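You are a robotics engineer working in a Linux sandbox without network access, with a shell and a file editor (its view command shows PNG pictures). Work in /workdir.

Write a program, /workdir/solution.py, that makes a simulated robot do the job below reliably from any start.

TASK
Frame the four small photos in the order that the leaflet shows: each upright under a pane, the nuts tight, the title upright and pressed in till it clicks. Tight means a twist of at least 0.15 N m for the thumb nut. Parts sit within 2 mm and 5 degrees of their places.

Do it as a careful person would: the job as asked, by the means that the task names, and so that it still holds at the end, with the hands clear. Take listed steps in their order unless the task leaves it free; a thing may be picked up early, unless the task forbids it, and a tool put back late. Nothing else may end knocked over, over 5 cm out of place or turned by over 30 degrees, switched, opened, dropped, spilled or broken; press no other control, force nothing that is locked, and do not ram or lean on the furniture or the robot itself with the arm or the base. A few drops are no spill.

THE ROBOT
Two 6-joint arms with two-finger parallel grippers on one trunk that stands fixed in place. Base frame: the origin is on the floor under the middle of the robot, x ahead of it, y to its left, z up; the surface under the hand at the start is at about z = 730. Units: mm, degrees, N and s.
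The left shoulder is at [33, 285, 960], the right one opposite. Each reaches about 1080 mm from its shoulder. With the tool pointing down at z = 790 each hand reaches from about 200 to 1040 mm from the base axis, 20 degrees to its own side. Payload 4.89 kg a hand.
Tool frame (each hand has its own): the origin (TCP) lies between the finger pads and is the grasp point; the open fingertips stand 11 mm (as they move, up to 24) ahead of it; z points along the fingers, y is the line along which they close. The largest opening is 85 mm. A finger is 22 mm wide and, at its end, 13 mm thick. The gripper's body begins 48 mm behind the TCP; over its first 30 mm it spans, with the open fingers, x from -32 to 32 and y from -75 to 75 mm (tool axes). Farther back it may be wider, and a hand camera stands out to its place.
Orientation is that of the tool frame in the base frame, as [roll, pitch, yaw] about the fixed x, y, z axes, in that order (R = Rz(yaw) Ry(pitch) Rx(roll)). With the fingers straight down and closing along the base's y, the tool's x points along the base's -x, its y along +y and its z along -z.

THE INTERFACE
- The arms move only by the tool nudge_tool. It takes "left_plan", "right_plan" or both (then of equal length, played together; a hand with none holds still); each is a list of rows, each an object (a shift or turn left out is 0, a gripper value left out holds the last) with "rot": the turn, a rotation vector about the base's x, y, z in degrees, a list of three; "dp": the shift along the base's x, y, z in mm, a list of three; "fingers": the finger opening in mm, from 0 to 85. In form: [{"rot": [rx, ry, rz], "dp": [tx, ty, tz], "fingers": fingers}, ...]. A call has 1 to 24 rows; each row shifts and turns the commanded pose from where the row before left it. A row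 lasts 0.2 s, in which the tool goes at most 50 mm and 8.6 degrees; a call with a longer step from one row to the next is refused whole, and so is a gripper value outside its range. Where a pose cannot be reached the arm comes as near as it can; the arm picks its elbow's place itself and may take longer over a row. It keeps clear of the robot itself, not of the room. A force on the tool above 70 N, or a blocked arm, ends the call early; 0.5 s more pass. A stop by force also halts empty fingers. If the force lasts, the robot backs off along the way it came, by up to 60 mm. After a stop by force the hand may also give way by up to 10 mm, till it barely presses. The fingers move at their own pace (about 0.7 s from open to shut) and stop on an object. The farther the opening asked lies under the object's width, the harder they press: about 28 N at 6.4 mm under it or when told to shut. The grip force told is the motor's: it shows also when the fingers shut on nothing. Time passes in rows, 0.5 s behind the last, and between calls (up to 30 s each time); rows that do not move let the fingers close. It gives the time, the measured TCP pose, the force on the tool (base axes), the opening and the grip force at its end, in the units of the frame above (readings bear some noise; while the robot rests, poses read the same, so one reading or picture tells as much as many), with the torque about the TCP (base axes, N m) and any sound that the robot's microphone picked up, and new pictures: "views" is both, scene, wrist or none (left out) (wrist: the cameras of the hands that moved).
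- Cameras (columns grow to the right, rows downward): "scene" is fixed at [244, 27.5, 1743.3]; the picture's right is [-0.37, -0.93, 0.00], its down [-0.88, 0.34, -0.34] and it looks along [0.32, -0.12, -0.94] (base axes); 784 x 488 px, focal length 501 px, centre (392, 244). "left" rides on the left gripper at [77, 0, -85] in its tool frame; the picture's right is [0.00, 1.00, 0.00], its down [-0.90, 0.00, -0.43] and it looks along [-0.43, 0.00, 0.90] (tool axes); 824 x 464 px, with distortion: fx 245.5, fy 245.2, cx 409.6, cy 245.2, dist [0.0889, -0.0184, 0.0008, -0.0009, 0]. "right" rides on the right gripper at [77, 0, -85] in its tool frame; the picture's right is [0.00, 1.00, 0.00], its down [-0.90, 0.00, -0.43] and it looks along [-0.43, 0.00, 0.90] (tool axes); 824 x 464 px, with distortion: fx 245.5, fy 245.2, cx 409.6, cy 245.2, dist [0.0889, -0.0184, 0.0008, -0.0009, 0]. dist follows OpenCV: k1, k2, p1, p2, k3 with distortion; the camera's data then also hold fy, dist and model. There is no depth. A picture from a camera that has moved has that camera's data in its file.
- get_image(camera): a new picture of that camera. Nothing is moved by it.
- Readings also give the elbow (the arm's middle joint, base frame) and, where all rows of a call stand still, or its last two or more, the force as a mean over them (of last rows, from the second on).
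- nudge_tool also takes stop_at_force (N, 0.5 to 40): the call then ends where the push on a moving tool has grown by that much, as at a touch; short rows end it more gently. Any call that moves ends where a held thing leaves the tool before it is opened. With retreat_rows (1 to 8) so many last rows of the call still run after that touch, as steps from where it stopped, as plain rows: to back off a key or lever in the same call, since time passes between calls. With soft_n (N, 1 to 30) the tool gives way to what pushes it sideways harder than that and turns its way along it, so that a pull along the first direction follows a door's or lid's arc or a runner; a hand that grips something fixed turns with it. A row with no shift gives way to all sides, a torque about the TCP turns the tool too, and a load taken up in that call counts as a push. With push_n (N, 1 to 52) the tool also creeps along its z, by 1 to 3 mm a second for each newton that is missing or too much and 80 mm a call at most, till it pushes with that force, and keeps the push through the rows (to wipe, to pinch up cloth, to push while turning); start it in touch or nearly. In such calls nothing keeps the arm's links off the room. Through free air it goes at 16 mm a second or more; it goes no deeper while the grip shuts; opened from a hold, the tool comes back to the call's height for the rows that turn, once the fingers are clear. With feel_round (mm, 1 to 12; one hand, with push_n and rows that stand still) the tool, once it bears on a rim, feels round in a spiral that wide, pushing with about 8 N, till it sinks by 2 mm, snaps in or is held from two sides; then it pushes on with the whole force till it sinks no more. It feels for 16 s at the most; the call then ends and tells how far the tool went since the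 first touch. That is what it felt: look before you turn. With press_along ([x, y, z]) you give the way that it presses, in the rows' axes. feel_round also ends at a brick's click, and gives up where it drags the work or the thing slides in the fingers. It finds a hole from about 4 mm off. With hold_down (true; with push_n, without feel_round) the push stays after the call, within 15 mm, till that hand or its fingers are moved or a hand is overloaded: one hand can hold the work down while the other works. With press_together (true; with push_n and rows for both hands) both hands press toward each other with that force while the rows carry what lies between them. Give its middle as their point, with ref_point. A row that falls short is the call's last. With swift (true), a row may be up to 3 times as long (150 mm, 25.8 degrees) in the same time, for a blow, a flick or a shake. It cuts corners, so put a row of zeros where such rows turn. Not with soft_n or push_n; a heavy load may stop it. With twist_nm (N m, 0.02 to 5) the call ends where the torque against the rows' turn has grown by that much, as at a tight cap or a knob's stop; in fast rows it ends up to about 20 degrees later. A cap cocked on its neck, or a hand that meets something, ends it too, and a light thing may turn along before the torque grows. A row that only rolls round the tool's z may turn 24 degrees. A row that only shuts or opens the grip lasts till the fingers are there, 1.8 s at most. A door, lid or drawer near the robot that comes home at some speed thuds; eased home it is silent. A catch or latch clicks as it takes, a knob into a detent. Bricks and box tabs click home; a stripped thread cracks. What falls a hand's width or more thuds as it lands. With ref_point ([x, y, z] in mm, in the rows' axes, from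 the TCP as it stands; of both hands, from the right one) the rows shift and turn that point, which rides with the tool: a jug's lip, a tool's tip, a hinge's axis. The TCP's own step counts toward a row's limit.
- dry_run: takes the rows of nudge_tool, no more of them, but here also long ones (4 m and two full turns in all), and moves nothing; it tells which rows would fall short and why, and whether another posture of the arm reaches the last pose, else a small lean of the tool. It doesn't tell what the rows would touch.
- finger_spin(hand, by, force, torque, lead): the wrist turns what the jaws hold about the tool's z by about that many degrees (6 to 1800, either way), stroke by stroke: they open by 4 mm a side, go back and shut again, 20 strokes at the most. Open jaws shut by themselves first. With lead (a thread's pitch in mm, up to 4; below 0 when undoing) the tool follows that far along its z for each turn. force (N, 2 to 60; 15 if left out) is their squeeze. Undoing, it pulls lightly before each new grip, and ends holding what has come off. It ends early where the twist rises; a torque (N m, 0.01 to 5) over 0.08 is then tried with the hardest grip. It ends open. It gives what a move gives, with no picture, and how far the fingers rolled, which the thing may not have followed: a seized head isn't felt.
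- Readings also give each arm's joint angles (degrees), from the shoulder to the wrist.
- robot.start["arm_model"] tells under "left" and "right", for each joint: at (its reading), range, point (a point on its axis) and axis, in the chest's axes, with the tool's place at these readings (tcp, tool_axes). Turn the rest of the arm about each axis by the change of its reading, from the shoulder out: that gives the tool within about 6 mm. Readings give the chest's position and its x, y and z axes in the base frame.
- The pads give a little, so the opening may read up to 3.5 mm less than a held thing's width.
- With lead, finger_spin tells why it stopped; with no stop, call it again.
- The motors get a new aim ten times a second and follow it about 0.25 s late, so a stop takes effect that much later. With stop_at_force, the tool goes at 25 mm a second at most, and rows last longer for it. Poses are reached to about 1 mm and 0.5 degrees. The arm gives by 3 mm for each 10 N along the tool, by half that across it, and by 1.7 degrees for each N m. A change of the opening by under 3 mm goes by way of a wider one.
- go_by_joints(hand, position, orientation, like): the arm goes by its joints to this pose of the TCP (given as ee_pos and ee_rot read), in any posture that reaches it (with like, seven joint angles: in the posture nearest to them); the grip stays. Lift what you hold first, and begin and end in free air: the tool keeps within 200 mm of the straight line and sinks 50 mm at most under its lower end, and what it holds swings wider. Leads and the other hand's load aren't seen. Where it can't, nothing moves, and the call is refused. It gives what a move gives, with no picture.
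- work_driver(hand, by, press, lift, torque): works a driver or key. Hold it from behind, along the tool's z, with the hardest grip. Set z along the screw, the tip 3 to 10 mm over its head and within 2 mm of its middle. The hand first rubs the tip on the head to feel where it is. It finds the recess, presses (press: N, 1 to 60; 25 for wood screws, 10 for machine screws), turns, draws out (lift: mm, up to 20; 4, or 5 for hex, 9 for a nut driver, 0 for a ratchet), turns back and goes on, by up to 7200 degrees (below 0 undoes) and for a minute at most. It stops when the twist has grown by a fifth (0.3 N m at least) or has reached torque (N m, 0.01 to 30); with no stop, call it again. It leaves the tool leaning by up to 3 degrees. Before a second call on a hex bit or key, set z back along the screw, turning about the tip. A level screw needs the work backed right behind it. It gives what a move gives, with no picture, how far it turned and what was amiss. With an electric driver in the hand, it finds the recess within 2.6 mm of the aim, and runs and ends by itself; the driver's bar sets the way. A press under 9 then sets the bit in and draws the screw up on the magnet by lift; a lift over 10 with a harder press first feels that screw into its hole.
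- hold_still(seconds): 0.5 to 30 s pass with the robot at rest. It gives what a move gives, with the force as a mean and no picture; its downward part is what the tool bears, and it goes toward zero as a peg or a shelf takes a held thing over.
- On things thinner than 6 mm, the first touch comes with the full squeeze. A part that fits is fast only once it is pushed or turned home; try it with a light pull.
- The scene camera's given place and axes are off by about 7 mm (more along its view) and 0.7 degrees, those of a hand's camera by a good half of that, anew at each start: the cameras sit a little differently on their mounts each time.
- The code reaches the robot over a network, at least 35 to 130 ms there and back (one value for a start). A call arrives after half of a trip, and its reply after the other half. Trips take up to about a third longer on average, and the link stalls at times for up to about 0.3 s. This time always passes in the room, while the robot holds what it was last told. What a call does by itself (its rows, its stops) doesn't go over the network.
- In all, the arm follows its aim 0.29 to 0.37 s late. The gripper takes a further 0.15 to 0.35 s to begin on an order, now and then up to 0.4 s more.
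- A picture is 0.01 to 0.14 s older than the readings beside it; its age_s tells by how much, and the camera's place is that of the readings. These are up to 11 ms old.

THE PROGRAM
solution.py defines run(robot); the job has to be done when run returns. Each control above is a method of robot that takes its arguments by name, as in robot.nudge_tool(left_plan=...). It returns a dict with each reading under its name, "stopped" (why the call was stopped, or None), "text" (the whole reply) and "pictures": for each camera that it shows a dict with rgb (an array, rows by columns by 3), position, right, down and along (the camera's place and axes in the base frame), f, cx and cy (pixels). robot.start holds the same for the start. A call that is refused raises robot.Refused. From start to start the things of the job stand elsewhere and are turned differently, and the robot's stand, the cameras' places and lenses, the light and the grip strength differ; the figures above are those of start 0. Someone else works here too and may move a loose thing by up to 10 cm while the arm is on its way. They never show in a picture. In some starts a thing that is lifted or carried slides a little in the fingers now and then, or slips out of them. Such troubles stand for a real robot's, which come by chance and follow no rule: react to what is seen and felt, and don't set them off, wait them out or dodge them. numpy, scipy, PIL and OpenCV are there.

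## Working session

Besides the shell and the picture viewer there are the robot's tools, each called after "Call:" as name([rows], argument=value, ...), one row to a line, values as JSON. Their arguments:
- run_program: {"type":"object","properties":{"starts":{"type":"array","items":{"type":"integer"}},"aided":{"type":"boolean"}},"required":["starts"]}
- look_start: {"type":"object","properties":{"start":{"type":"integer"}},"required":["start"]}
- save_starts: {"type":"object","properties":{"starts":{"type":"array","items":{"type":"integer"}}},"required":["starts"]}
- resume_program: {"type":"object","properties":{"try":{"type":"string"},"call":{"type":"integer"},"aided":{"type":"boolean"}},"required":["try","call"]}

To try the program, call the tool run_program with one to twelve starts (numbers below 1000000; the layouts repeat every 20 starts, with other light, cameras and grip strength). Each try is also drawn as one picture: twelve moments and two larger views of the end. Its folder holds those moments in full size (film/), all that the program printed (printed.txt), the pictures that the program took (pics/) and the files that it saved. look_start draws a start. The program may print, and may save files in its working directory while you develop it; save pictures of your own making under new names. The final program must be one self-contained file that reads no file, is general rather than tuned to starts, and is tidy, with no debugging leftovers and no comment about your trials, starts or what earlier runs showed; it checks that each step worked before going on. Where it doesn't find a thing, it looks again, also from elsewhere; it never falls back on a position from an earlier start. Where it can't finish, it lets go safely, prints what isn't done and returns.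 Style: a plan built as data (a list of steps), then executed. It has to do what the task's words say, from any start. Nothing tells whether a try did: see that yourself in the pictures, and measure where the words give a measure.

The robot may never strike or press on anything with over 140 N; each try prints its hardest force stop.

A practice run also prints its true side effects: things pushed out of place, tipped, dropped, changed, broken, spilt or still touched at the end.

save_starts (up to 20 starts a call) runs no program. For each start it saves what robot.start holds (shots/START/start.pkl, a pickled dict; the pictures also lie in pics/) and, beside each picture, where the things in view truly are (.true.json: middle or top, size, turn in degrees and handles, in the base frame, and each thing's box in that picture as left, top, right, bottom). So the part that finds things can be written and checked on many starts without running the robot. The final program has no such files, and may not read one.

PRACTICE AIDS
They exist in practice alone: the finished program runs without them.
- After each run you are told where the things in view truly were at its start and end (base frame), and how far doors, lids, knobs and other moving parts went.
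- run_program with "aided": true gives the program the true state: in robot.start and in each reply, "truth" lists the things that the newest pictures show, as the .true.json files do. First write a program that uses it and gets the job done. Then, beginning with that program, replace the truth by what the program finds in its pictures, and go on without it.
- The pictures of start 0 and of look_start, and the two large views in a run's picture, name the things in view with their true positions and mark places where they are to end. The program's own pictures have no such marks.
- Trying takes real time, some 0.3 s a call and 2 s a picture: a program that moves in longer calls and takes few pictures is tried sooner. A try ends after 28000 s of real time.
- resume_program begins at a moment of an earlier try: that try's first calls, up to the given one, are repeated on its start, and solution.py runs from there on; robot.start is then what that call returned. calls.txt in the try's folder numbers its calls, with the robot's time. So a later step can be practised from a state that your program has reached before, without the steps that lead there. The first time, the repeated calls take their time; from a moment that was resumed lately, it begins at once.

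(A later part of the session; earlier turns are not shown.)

Call:
run_program(starts=[60,62,63,64,66,67,68,70,71,73], aided=true)

```text
start 60: the program ran to its end; ended at 1301 s after 764 calls; force stops 0; side effects: sf front on the floor; sf pane1 is still touched; picture: runs/013_start60/film.png
truly, at the start (base frame, mm): pocketed back board middle [707.0, -50.0, 757.0], turned -90.0 degrees; small poppy photo middle [625.0, 285.0, 751.0], turned -86.0 degrees; acrylic pane middle [515.0, -385.0, 751.0], turned -93.0 degrees; small beach photo middle [515.0, 190.0, 751.0], turned -89.0 degrees; acrylic pane middle [515.0, -290.0, 751.0], turned -91.0 degrees; small autumn photo middle [625.0, 190.0, 751.0], turned -92.0 degrees; acrylic pane middle [625.0, -385.0, 751.0], turned -89.0 degrees; small snow photo middle [515.0, 285.0, 751.0], turned -95.0 degrees; acrylic pane middle [625.0, -290.0, 751.0], turned -87.0 degrees; four-window front middle [530.0, -50.0, 754.0], turned -90.0 degrees; thumb nut middle [697.0, 156.0, 744.0], turned -71.0 degrees; thumb nut middle [637.0, 359.0, 739.0], turned -11.0 degrees; thumb nut middle [799.0, 173.0, 744.0], turned 41.0 degrees; thumb nut middle [699.0, 251.0, 744.0], turned 45.0 degrees; title plate middle [725.0, -264.0, 745.0], turned -122.0 degrees; seasons frame parts board middle [625.0, -50.0, 739.0], turned -90.0 degrees
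truly, at the end (base frame, mm): pocketed back board middle [707.0, -49.0, 757.0], turned -90.0 degrees; small poppy photo middle [714.0, 59.0, 751.0], turned -91.0 degrees; acrylic pane middle [715.0, -13.0, 755.0], turned -90.0 degrees; small beach photo middle [715.0, -13.0, 751.0], turned -90.0 degrees; acrylic pane middle [715.0, -85.0, 760.0], turned -90.0 degrees; small autumn photo middle [715.0, -85.0, 751.0], turned -90.0 degrees; acrylic pane middle [625.0, -385.0, 751.0], turned -89.0 degrees; small snow photo middle [715.0, -157.0, 751.0], turned -90.0 degrees; acrylic pane middle [714.0, 59.0, 755.0], turned -91.0 degrees; four-window front middle [254.0, -239.0, 31.0], turned -176.0 degrees; thumb nut middle [697.0, 156.0, 744.0], turned -71.0 degrees; thumb nut middle [637.0, 359.0, 739.0], turned -11.0 degrees; thumb nut middle [799.0, 173.0, 744.0], turned 41.0 degrees; thumb nut middle [699.0, 251.0, 744.0], turned 45.0 degrees; title plate middle [725.0, -264.0, 745.0], turned -122.0 degrees; seasons frame parts board middle [625.0, -50.0, 739.0], turned -90.0 degrees
154 summer photo: TEST DROP
218 summer photo: TEST DROP
311 winter photo: TEST DROP
345 winter photo: TEST DROP
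399 pane 1: TEST DROP
478 pane 1: the pane 1 could not be taken up
536 pane 1: TEST DROP
632 pane 1: the pane 1 could not be taken up
738 pane 1: the pane 1 could not be taken up
850 pane 1: the pane 1 could not be taken up
1038 pane 2: TEST DROP
1100 pane 2: TEST DROP
1175 pane 3: TEST DROP
1202 pane 3: TEST DROP
1264 pane 3: stopped in row 4 (right hand): the held thing left the tool
1301 TIME CAP
1301 end; feels 2 cpu 309 pics 222

start 62: the program ran to its end; ended at 1302 s after 574 calls; force stops 0; side effects: none; picture: runs/013_start62/film.png
truly, at the start (base frame, mm): pocketed back board middle [807.0, 100.0, 757.0], turned -90.0 degrees; small poppy photo middle [725.0, 435.0, 751.0], turned -86.0 degrees; acrylic pane middle [615.0, -235.0, 751.0], turned -93.0 degrees; small beach photo middle [615.0, 340.0, 751.0], turned -89.0 degrees; acrylic pane middle [615.0, -140.0, 751.0], turned -91.0 degrees; small autumn photo middle [725.0, 340.0, 751.0], turned -92.0 degrees; acrylic pane middle [725.0, -235.0, 751.0], turned -89.0 degrees; small snow photo middle [615.0, 435.0, 751.0], turned -95.0 degrees; acrylic pane middle [725.0, -140.0, 751.0], turned -87.0 degrees; four-window front middle [630.0, 100.0, 754.0], turned -90.0 degrees; thumb nut middle [562.0, 494.0, 744.0], turned -58.0 degrees; thumb nut middle [821.0, 365.0, 744.0], turned -66.0 degrees; thumb nut middle [544.0, 426.0, 740.0], turned 137.0 degrees; thumb nut middle [795.0, 508.0, 740.0], turned -154.0 degrees; title plate middle [884.0, -132.0, 745.0], turned 130.0 degrees; seasons frame parts board middle [725.0, 100.0, 739.0], turned -90.0 degrees
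truly, at the end (base frame, mm): pocketed back board middle [807.0, 100.0, 757.0], turned -90.0 degrees; small poppy photo middle [814.0, 208.0, 751.0], turned -90.0 degrees; acrylic pane middle [615.0, -235.0, 751.0], turned -93.0 degrees; small beach photo middle [691.0, 269.0, 754.0], turned -92.0 degrees; acrylic pane middle [615.0, -140.0, 751.0], turned -91.0 degrees; small autumn photo middle [725.0, 340.0, 751.0], turned -92.0 degrees; acrylic pane middle [725.0, -235.0, 751.0], turned -89.0 degrees; small snow photo middle [615.0, 435.0, 751.0], turned -95.0 degrees; acrylic pane middle [725.0, -140.0, 751.0], turned -87.0 degrees; four-window front middle [630.0, 100.0, 754.0], turned -90.0 degrees; thumb nut middle [562.0, 494.0, 744.0], turned -58.0 degrees; thumb nut middle [821.0, 365.0, 744.0], turned -66.0 degrees; thumb nut middle [543.0, 426.0, 740.0], turned 138.0 degrees; thumb nut middle [795.0, 508.0, 740.0], turned -153.0 degrees; title plate middle [884.0, -132.0, 745.0], turned 130.0 degrees
125 spring photo: TEST DROP
159 spring photo: TEST DROP
214 summer photo: TEST DROP
399 summer photo: the summer photo is nowhere to be seen
591 summer photo: the summer photo is nowhere to be seen
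789 summer photo: the summer photo is nowhere to be seen
987 summer photo: the summer photo is nowhere to be seen
1176 summer photo: the summer photo is nowhere to be seen
1302 TIME CAP
1302 end; feels 0 cpu 552 pics 228

start 63: the program ran to its end; ended at 1162 s after 647 calls; force stops 0; side effects: none; picture: runs/013_start63/film.png
truly, at the start (base frame, mm): pocketed back board middle [769.0, -8.0, 757.0], turned -88.0 degrees; small poppy photo middle [657.0, 341.0, 751.0], turned -86.0 degrees; acrylic pane middle [550.0, -329.0, 751.0], turned -93.0 degrees; small beach photo middle [547.0, 246.0, 751.0], turned -89.0 degrees; acrylic pane middle [549.0, -234.0, 751.0], turned -91.0 degrees; small autumn photo middle [657.0, 246.0, 751.0], turned -92.0 degrees; acrylic pane middle [660.0, -329.0, 751.0], turned -89.0 degrees; small snow photo middle [547.0, 341.0, 751.0], turned -95.0 degrees; acrylic pane middle [659.0, -234.0, 751.0], turned -87.0 degrees; four-window front middle [563.0, 6.0, 754.0], turned -90.0 degrees; thumb nut middle [637.0, 414.0, 740.0], turned -135.0 degrees; thumb nut middle [769.0, 216.0, 744.0], turned -40.0 degrees; thumb nut middle [746.0, 285.0, 744.0], turned -103.0 degrees; thumb nut middle [532.0, 404.0, 744.0], turned 125.0 degrees; title plate middle [748.0, -348.0, 745.0], turned 71.0 degrees; seasons frame parts board middle [658.0, 6.0, 739.0], turned -90.0 degrees
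truly, at the end (base frame, mm): pocketed back board middle [788.0, -9.0, 757.0], turned -91.0 degrees; small poppy photo middle [797.0, 99.0, 751.0], turned -91.0 degrees; acrylic pane middle [792.0, -118.0, 755.0], turned -91.0 degrees; small beach photo middle [796.0, 27.0, 751.0], turned -91.0 degrees; acrylic pane middle [794.0, -45.0, 755.0], turned -91.0 degrees; small autumn photo middle [794.0, -45.0, 751.0], turned -91.0 degrees; acrylic pane middle [796.0, 26.0, 755.0], turned -91.0 degrees; small snow photo middle [792.0, -118.0, 751.0], turned -91.0 degrees; acrylic pane middle [797.0, 99.0, 755.0], turned -91.0 degrees; four-window front middle [563.0, 6.0, 754.0], turned -90.0 degrees; thumb nut middle [637.0, 414.0, 740.0], turned -135.0 degrees; thumb nut middle [770.0, 216.0, 744.0], turned -40.0 degrees; thumb nut middle [746.0, 285.0, 744.0], turned -103.0 degrees; thumb nut middle [532.0, 404.0, 744.0], turned 125.0 degrees; title plate middle [748.0, -348.0, 745.0], turned 71.0 degrees; finial collar middle [770.0, -525.0, 735.0], turned -90.0 degrees
124 spring photo: TEST DROP
195 summer photo: TEST DROP
299 winter photo: TEST DROP
332 winter photo: TEST DROP
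399 pane 1: TEST DROP
660 drew out pane 4 [816.4  39.7 753.6] y90.5 t6.1
666 pane 4: the pane 4 could not be taken up
774 pane 4: the pane 4 could not be taken up
860 pane 4: the pane 4 could not be taken up
925 pane 4: the pane 4 could not be taken up
1033 pane 4: the pane 4 could not be taken up
1066 pane 4: TEST DROP
1093 pane 4: TEST DROP
1162 end; feels 3 cpu 462 pics 185

start 64: the program ran to its end; ended at 1278 s after 700 calls; force stops 0; side effects: none; picture: runs/013_start64/film.png
truly, at the start (base frame, mm): pocketed back board middle [707.0, 0.0, 757.0], turned -90.0 degrees; small poppy photo middle [625.0, 335.0, 751.0], turned -86.0 degrees; acrylic pane middle [515.0, -335.0, 751.0], turned -93.0 degrees; small beach photo middle [515.0, 240.0, 751.0], turned -89.0 degrees; acrylic pane middle [515.0, -240.0, 751.0], turned -91.0 degrees; small autumn photo middle [625.0, 240.0, 751.0], turned -92.0 degrees; acrylic pane middle [625.0, -335.0, 751.0], turned -89.0 degrees; small snow photo middle [515.0, 335.0, 751.0], turned -95.0 degrees; acrylic pane middle [625.0, -240.0, 751.0], turned -87.0 degrees; four-window front middle [530.0, 0.0, 754.0], turned -90.0 degrees; thumb nut middle [877.0, 281.0, 735.0], turned 91.0 degrees; thumb nut middle [724.0, 405.0, 741.0], turned -8.0 degrees; thumb nut middle [801.0, 408.0, 740.0], turned -56.0 degrees; thumb nut middle [768.0, 206.0, 744.0], turned -178.0 degrees; title plate middle [774.0, -338.0, 745.0], turned -99.0 degrees; seasons frame parts board middle [625.0, 0.0, 739.0], turned -90.0 degrees
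truly, at the end (base frame, mm): pocketed back board middle [707.0, -3.0, 757.0], turned -90.0 degrees; small poppy photo middle [713.0, 105.0, 751.0], turned -90.0 degrees; acrylic pane middle [714.0, 33.0, 755.0], turned -90.0 degrees; small beach photo middle [714.0, 33.0, 751.0], turned -90.0 degrees; acrylic pane middle [714.0, -111.0, 755.0], turned -90.0 degrees; small autumn photo middle [714.0, -39.0, 751.0], turned -90.0 degrees; acrylic pane middle [714.0, -39.0, 755.0], turned 90.0 degrees; small snow photo middle [714.0, -111.0, 751.0], turned -90.0 degrees; acrylic pane middle [713.0, 105.0, 755.0], turned -90.0 degrees; four-window front middle [530.0, 0.0, 754.0], turned -90.0 degrees; thumb nut middle [877.0, 281.0, 735.0], turned 91.0 degrees; thumb nut middle [724.0, 405.0, 741.0], turned -8.0 degrees; thumb nut middle [801.0, 409.0, 739.0], turned -56.0 degrees; thumb nut middle [768.0, 206.0, 744.0], turned -178.0 degrees; title plate middle [774.0, -338.0, 745.0], turned -99.0 degrees; round foot middle [720.0, -495.0, 739.0], turned -90.0 degrees
121 spring photo: TEST DROP
216 fall photo: TEST DROP
243 fall photo: TEST DROP
314 winter photo: TEST DROP
373 pane 1: TEST DROP
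417 pane 1: TEST DROP
528 pane 2: TEST DROP
657 pane 3: TEST DROP
727 pane 3: the pane 3 could not be taken up
804 pane 3: the pane 3 could not be taken up
913 pane 3: the pane 3 could not be taken up
1038 pane 3: the pane 3 could not be taken up
1154 pane 3: TEST DROP
1278 end; feels 5 cpu 248 pics 192

start 66: the program ran to its end; ended at 1046 s after 559 calls; force stops 0; side effects: none; picture: runs/013_start66/film.png
truly, at the start (base frame, mm): pocketed back board middle [691.0, 95.0, 757.0], turned -91.0 degrees; small poppy photo middle [614.0, 431.0, 751.0], turned -87.0 degrees; acrylic pane middle [493.0, -237.0, 751.0], turned -94.0 degrees; small beach photo middle [503.0, 338.0, 751.0], turned -90.0 degrees; acrylic pane middle [495.0, -142.0, 751.0], turned -92.0 degrees; small autumn photo middle [613.0, 336.0, 751.0], turned -93.0 degrees; acrylic pane middle [603.0, -238.0, 751.0], turned -90.0 degrees; small snow photo middle [505.0, 433.0, 751.0], turned -96.0 degrees; acrylic pane middle [605.0, -143.0, 751.0], turned -88.0 degrees; four-window front middle [514.0, 98.0, 754.0], turned -91.0 degrees; thumb nut middle [694.0, 493.0, 744.0], turned -179.0 degrees; thumb nut middle [785.0, 341.0, 744.0], turned 131.0 degrees; thumb nut middle [717.0, 353.0, 744.0], turned 54.0 degrees; thumb nut middle [809.0, 446.0, 735.0], turned 36.0 degrees; title plate middle [714.0, -128.0, 745.0], turned 35.0 degrees; seasons frame parts board middle [609.0, 97.0, 739.0], turned -91.0 degrees
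truly, at the end (base frame, mm): pocketed back board middle [708.0, 96.0, 757.0], turned -94.0 degrees; small poppy photo middle [722.0, 204.0, 751.0], turned -94.0 degrees; acrylic pane middle [712.0, 60.0, 755.0], turned -94.0 degrees; small beach photo middle [717.0, 132.0, 751.0], turned -94.0 degrees; acrylic pane middle [707.0, -12.0, 755.0], turned -94.0 degrees; small autumn photo middle [713.0, 60.0, 751.0], turned -94.0 degrees; acrylic pane middle [717.0, 132.0, 755.0], turned -94.0 degrees; small snow photo middle [707.0, -12.0, 751.0], turned -94.0 degrees; acrylic pane middle [722.0, 204.0, 755.0], turned -94.0 degrees; four-window front middle [514.0, 98.0, 754.0], turned -91.0 degrees; thumb nut middle [694.0, 493.0, 744.0], turned -179.0 degrees; thumb nut middle [785.0, 341.0, 744.0], turned 131.0 degrees; thumb nut middle [717.0, 353.0, 744.0], turned 54.0 degrees; thumb nut middle [809.0, 446.0, 735.0], turned 36.0 degrees; title plate middle [714.0, -128.0, 745.0], turned 35.0 degrees; ball bead middle [720.0, -565.0, 744.0], turned -90.0 degrees
191 fall photo: TEST DROP
254 winter photo: TEST DROP
288 winter photo: TEST DROP
377 pane 1: TEST DROP
454 pane 1: the pane 1 could not be taken up
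520 pane 1: the pane 1 could not be taken up
647 drew out pane 1 [737.9 145.3 756.7] y84.5 t9.1
655 pane 1: the pane 1 could not be taken up
717 pane 2: TEST DROP
754 pane 2: TEST DROP
873 pane 3: TEST DROP
923 pane 3: TEST DROP
1046 end; feels 4 cpu 378 pics 145

start 67: the program ran to its end; ended at 824 s after 431 calls; force stops 0; side effects: none; picture: runs/013_start67/film.png
truly, at the start (base frame, mm): pocketed back board middle [794.0, 136.0, 757.0], turned 92.0 degrees; small poppy photo middle [675.0, 435.0, 751.0], turned -86.0 degrees; acrylic pane middle [565.0, -235.0, 751.0], turned -93.0 degrees; small beach photo middle [565.0, 340.0, 751.0], turned -89.0 degrees; acrylic pane middle [565.0, -140.0, 751.0], turned -91.0 degrees; small autumn photo middle [675.0, 340.0, 751.0], turned -92.0 degrees; acrylic pane middle [675.0, -235.0, 751.0], turned -89.0 degrees; small snow photo middle [565.0, 435.0, 751.0], turned -95.0 degrees; acrylic pane middle [675.0, -140.0, 751.0], turned -87.0 degrees; four-window front middle [580.0, 100.0, 754.0], turned -90.0 degrees; thumb nut middle [835.0, 386.0, 744.0], turned -45.0 degrees; thumb nut middle [744.0, 343.0, 744.0], turned -73.0 degrees; thumb nut middle [802.0, 325.0, 744.0], turned 177.0 degrees; thumb nut middle [850.0, 509.0, 739.0], turned 6.0 degrees; title plate middle [816.0, -125.0, 745.0], turned -48.0 degrees; seasons frame parts board middle [675.0, 100.0, 739.0], turned -90.0 degrees
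truly, at the end (base frame, mm): pocketed back board middle [791.0, 140.0, 757.0], turned 92.0 degrees; small poppy photo middle [787.0, 32.0, 751.0], turned 92.0 degrees; acrylic pane middle [787.0, 32.0, 755.0], turned -88.0 degrees; small beach photo middle [785.0, 104.0, 751.0], turned 92.0 degrees; acrylic pane middle [783.0, 176.0, 755.0], turned -88.0 degrees; small autumn photo middle [783.0, 175.0, 751.0], turned 92.0 degrees; acrylic pane middle [781.0, 248.0, 755.0], turned -88.0 degrees; small snow photo middle [781.0, 247.0, 751.0], turned 92.0 degrees; acrylic pane middle [785.0, 104.0, 755.0], turned -88.0 degrees; four-window front middle [580.0, 100.0, 754.0], turned -90.0 degrees; thumb nut middle [835.0, 386.0, 744.0], turned -45.0 degrees; thumb nut middle [744.0, 343.0, 744.0], turned -73.0 degrees; thumb nut middle [802.0, 325.0, 744.0], turned 177.0 degrees; thumb nut middle [850.0, 509.0, 739.0], turned 6.0 degrees; title plate middle [816.0, -125.0, 745.0], turned -48.0 degrees; ball bead middle [770.0, -565.0, 744.0], turned -90.0 degrees
160 summer photo: TEST DROP
287 winter photo: TEST DROP
325 winter photo: TEST DROP
354 winter photo: the winter photo is not in the fingers
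386 winter photo: the winter photo is not in the fingers
503 pane 2: TEST DROP
541 pane 2: TEST DROP
630 pane 3: TEST DROP
675 pane 3: TEST DROP
824 end; feels 3 cpu 103 pics 95

start 68: the program ran to its end; ended at 850 s after 448 calls; force stops 0; side effects: none; picture: runs/013_start68/film.png
truly, at the start (base frame, mm): pocketed back board middle [796.0, 51.0, 757.0], turned -90.0 degrees; small poppy photo middle [716.0, 386.0, 751.0], turned -86.0 degrees; acrylic pane middle [602.0, -283.0, 751.0], turned -93.0 degrees; small beach photo middle [605.0, 292.0, 751.0], turned -89.0 degrees; acrylic pane middle [603.0, -188.0, 751.0], turned -91.0 degrees; small autumn photo middle [715.0, 291.0, 751.0], turned -92.0 degrees; acrylic pane middle [712.0, -284.0, 751.0], turned -89.0 degrees; small snow photo middle [606.0, 387.0, 751.0], turned -95.0 degrees; acrylic pane middle [713.0, -189.0, 751.0], turned -87.0 degrees; four-window front middle [619.0, 52.0, 754.0], turned -90.0 degrees; thumb nut middle [900.0, 337.0, 739.0], turned -169.0 degrees; thumb nut middle [836.0, 353.0, 744.0], turned -170.0 degrees; thumb nut middle [900.0, 233.0, 739.0], turned -171.0 degrees; thumb nut middle [761.0, 447.0, 744.0], turned 37.0 degrees; title plate middle [847.0, -197.0, 745.0], turned 138.0 degrees; seasons frame parts board middle [714.0, 51.0, 739.0], turned -90.0 degrees
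truly, at the end (base frame, mm): pocketed back board middle [799.0, 58.0, 757.0], turned -90.0 degrees; small poppy photo middle [806.0, 165.0, 751.0], turned -90.0 degrees; acrylic pane middle [806.0, 93.0, 755.0], turned -90.0 degrees; small beach photo middle [806.0, 93.0, 751.0], turned -90.0 degrees; acrylic pane middle [806.0, 165.0, 755.0], turned -90.0 degrees; small autumn photo middle [806.0, 22.0, 751.0], turned -90.0 degrees; acrylic pane middle [805.0, -50.0, 755.0], turned -91.0 degrees; small snow photo middle [805.0, -50.0, 751.0], turned -90.0 degrees; acrylic pane middle [806.0, 22.0, 755.0], turned -90.0 degrees; four-window front middle [619.0, 52.0, 754.0], turned -90.0 degrees; thumb nut middle [900.0, 337.0, 739.0], turned -168.0 degrees; thumb nut middle [836.0, 353.0, 744.0], turned -170.0 degrees; thumb nut middle [900.0, 233.0, 739.0], turned -170.0 degrees; thumb nut middle [761.0, 447.0, 744.0], turned 37.0 degrees; title plate middle [847.0, -197.0, 745.0], turned 138.0 degrees
123 spring photo: TEST DROP
151 spring photo: TEST DROP
289 winter photo: TEST DROP
365 pane 1: TEST DROP
407 pane 2: TEST DROP
523 pane 2: the pane 2 could not be taken up
616 pane 2: TEST DROP
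850 end; feels 7 cpu 140 pics 109

start 70: the program ran to its end; ended at 998 s after 572 calls; force stops 0; side effects: none; picture: runs/013_start70/film.png
truly, at the start (base frame, mm): pocketed back board middle [749.0, -42.0, 757.0], turned -90.0 degrees; small poppy photo middle [670.0, 294.0, 751.0], turned -86.0 degrees; acrylic pane middle [555.0, -375.0, 751.0], turned -93.0 degrees; small beach photo middle [559.0, 200.0, 751.0], turned -89.0 degrees; acrylic pane middle [555.0, -280.0, 751.0], turned -91.0 degrees; small autumn photo middle [669.0, 199.0, 751.0], turned -92.0 degrees; acrylic pane middle [665.0, -376.0, 751.0], turned -89.0 degrees; small snow photo middle [560.0, 295.0, 751.0], turned -95.0 degrees; acrylic pane middle [665.0, -281.0, 751.0], turned -87.0 degrees; four-window front middle [572.0, -40.0, 754.0], turned -90.0 degrees; thumb nut middle [852.0, 178.0, 740.0], turned -172.0 degrees; thumb nut middle [663.0, 358.0, 744.0], turned -161.0 degrees; thumb nut middle [748.0, 250.0, 744.0], turned 175.0 degrees; thumb nut middle [744.0, 204.0, 744.0], turned -54.0 degrees; title plate middle [826.0, -265.0, 745.0], turned -21.0 degrees; seasons frame parts board middle [667.0, -41.0, 739.0], turned -90.0 degrees
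truly, at the end (base frame, mm): pocketed back board middle [754.0, -40.0, 757.0], turned -91.0 degrees; small poppy photo middle [763.0, 68.0, 751.0], turned -91.0 degrees; acrylic pane middle [762.0, -4.0, 755.0], turned -91.0 degrees; small beach photo middle [762.0, -4.0, 751.0], turned -91.0 degrees; acrylic pane middle [761.0, -76.0, 755.0], turned -91.0 degrees; small autumn photo middle [761.0, -76.0, 751.0], turned -91.0 degrees; acrylic pane middle [760.0, -148.0, 755.0], turned -91.0 degrees; small snow photo middle [760.0, -148.0, 751.0], turned -91.0 degrees; acrylic pane middle [763.0, 68.0, 755.0], turned 89.0 degrees; four-window front middle [573.0, -40.0, 754.0], turned -90.0 degrees; thumb nut middle [852.0, 178.0, 740.0], turned -171.0 degrees; thumb nut middle [663.0, 358.0, 744.0], turned -161.0 degrees; thumb nut middle [748.0, 250.0, 744.0], turned 175.0 degrees; thumb nut middle [745.0, 204.0, 744.0], turned -54.0 degrees; title plate middle [826.0, -265.0, 745.0], turned -21.0 degrees; round foot middle [770.0, -495.0, 739.0], turned -90.0 degrees
150 summer photo: TEST DROP
187 summer photo: TEST DROP
288 winter photo: TEST DROP
322 winter photo: TEST DROP
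377 pane 1: TEST DROP
425 pane 1: TEST DROP
571 pane 2: TEST DROP
622 pane 2: TEST DROP
719 pane 3: TEST DROP
813 pane 3: TEST DROP
881 pane 4: TEST DROP
998 end; feels 5 cpu 122 pics 113

start 71: the program ran to its end; ended at 902 s after 464 calls; force stops 0; side effects: none; picture: runs/013_start71/film.png
truly, at the start (base frame, mm): pocketed back board middle [802.0, 7.0, 757.0], turned -89.0 degrees; small poppy photo middle [715.0, 341.0, 751.0], turned -85.0 degrees; acrylic pane middle [615.0, -330.0, 751.0], turned -92.0 degrees; small beach photo middle [607.0, 245.0, 751.0], turned -88.0 degrees; acrylic pane middle [613.0, -235.0, 751.0], turned -90.0 degrees; small autumn photo middle [717.0, 246.0, 751.0], turned -91.0 degrees; acrylic pane middle [725.0, -329.0, 751.0], turned -88.0 degrees; small snow photo middle [605.0, 339.0, 751.0], turned -94.0 degrees; acrylic pane middle [723.0, -234.0, 751.0], turned -86.0 degrees; four-window front middle [625.0, 5.0, 754.0], turned -89.0 degrees; thumb nut middle [806.0, 217.0, 744.0], turned -60.0 degrees; thumb nut middle [873.0, 308.0, 744.0], turned 52.0 degrees; thumb nut middle [543.0, 271.0, 744.0], turned -89.0 degrees; thumb nut middle [868.0, 244.0, 744.0], turned -162.0 degrees; title plate middle [871.0, -293.0, 745.0], turned -74.0 degrees; seasons frame parts board middle [720.0, 6.0, 739.0], turned -89.0 degrees
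truly, at the end (base frame, mm): pocketed back board middle [804.0, 8.0, 757.0], turned -90.0 degrees; small poppy photo middle [813.0, 116.0, 751.0], turned -90.0 degrees; acrylic pane middle [812.0, 45.0, 755.0], turned -90.0 degrees; small beach photo middle [812.0, 44.0, 751.0], turned -91.0 degrees; acrylic pane middle [813.0, 116.0, 755.0], turned -90.0 degrees; small autumn photo middle [811.0, -27.0, 751.0], turned -90.0 degrees; acrylic pane middle [811.0, -27.0, 755.0], turned 90.0 degrees; small snow photo middle [811.0, -100.0, 751.0], turned -91.0 degrees; acrylic pane middle [811.0, -100.0, 755.0], turned -91.0 degrees; four-window front middle [625.0, 5.0, 754.0], turned -89.0 degrees; thumb nut middle [806.0, 217.0, 744.0], turned -60.0 degrees; thumb nut middle [873.0, 308.0, 744.0], turned 52.0 degrees; thumb nut middle [543.0, 271.0, 744.0], turned -89.0 degrees; thumb nut middle [868.0, 244.0, 744.0], turned -162.0 degrees; title plate middle [871.0, -293.0, 745.0], turned -74.0 degrees
206 fall photo: TEST DROP
277 winter photo: TEST DROP
308 winter photo: TEST DROP
386 pane 1: TEST DROP
431 pane 1: TEST DROP
597 pane 3: TEST DROP
639 pane 3: stopped in row 7 (right hand): the held thing left the tool
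728 pane 3: TEST DROP
830 pane 4: TEST DROP
902 end; feels 5 cpu 98 pics 90

start 73: the program ran to its end; ended at 427 s after 227 calls; force stops 0; side effects: none; picture: runs/013_start73/film.png
truly, at the start (base frame, mm): pocketed back board middle [700.0, -19.0, 757.0], turned -89.0 degrees; small poppy photo middle [610.0, 313.0, 751.0], turned -85.0 degrees; acrylic pane middle [516.0, -359.0, 751.0], turned -92.0 degrees; small beach photo middle [502.0, 216.0, 751.0], turned -88.0 degrees; acrylic pane middle [514.0, -264.0, 751.0], turned -90.0 degrees; small autumn photo middle [612.0, 218.0, 751.0], turned -91.0 degrees; acrylic pane middle [626.0, -356.0, 751.0], turned -88.0 degrees; small snow photo middle [500.0, 311.0, 751.0], turned -94.0 degrees; acrylic pane middle [624.0, -261.0, 751.0], turned -86.0 degrees; four-window front middle [523.0, -24.0, 754.0], turned -89.0 degrees; thumb nut middle [794.0, 136.0, 741.0], turned 113.0 degrees; thumb nut middle [750.0, 275.0, 744.0], turned -82.0 degrees; thumb nut middle [651.0, 372.0, 744.0], turned 9.0 degrees; thumb nut middle [534.0, 372.0, 744.0], turned 120.0 degrees; title plate middle [772.0, -270.0, 745.0], turned 142.0 degrees; round foot middle [720.0, -495.0, 739.0], turned -90.0 degrees
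truly, at the end (base frame, mm): pocketed back board middle [703.0, -21.0, 757.0], turned -88.0 degrees; small poppy photo middle [707.0, 87.0, 751.0], turned -88.0 degrees; acrylic pane middle [707.0, 87.0, 755.0], turned -88.0 degrees; small beach photo middle [708.0, 15.0, 751.0], turned -88.0 degrees; acrylic pane middle [711.0, -57.0, 755.0], turned -88.0 degrees; small autumn photo middle [710.0, -57.0, 751.0], turned -88.0 degrees; acrylic pane middle [709.0, 15.0, 755.0], turned -88.0 degrees; small snow photo middle [713.0, -129.0, 751.0], turned -88.0 degrees; acrylic pane middle [713.0, -129.0, 755.0], turned -88.0 degrees; four-window front middle [523.0, -24.0, 754.0], turned -89.0 degrees; thumb nut middle [794.0, 136.0, 741.0], turned 115.0 degrees; thumb nut middle [750.0, 275.0, 744.0], turned -82.0 degrees; thumb nut middle [651.0, 372.0, 744.0], turned 9.0 degrees; thumb nut middle [534.0, 372.0, 744.0], turned 120.0 degrees; title plate middle [772.0, -270.0, 745.0], turned 142.0 degrees; round foot middle [720.0, -495.0, 739.0], turned -90.0 degrees
427 end; feels 2 cpu 62 pics 43
```

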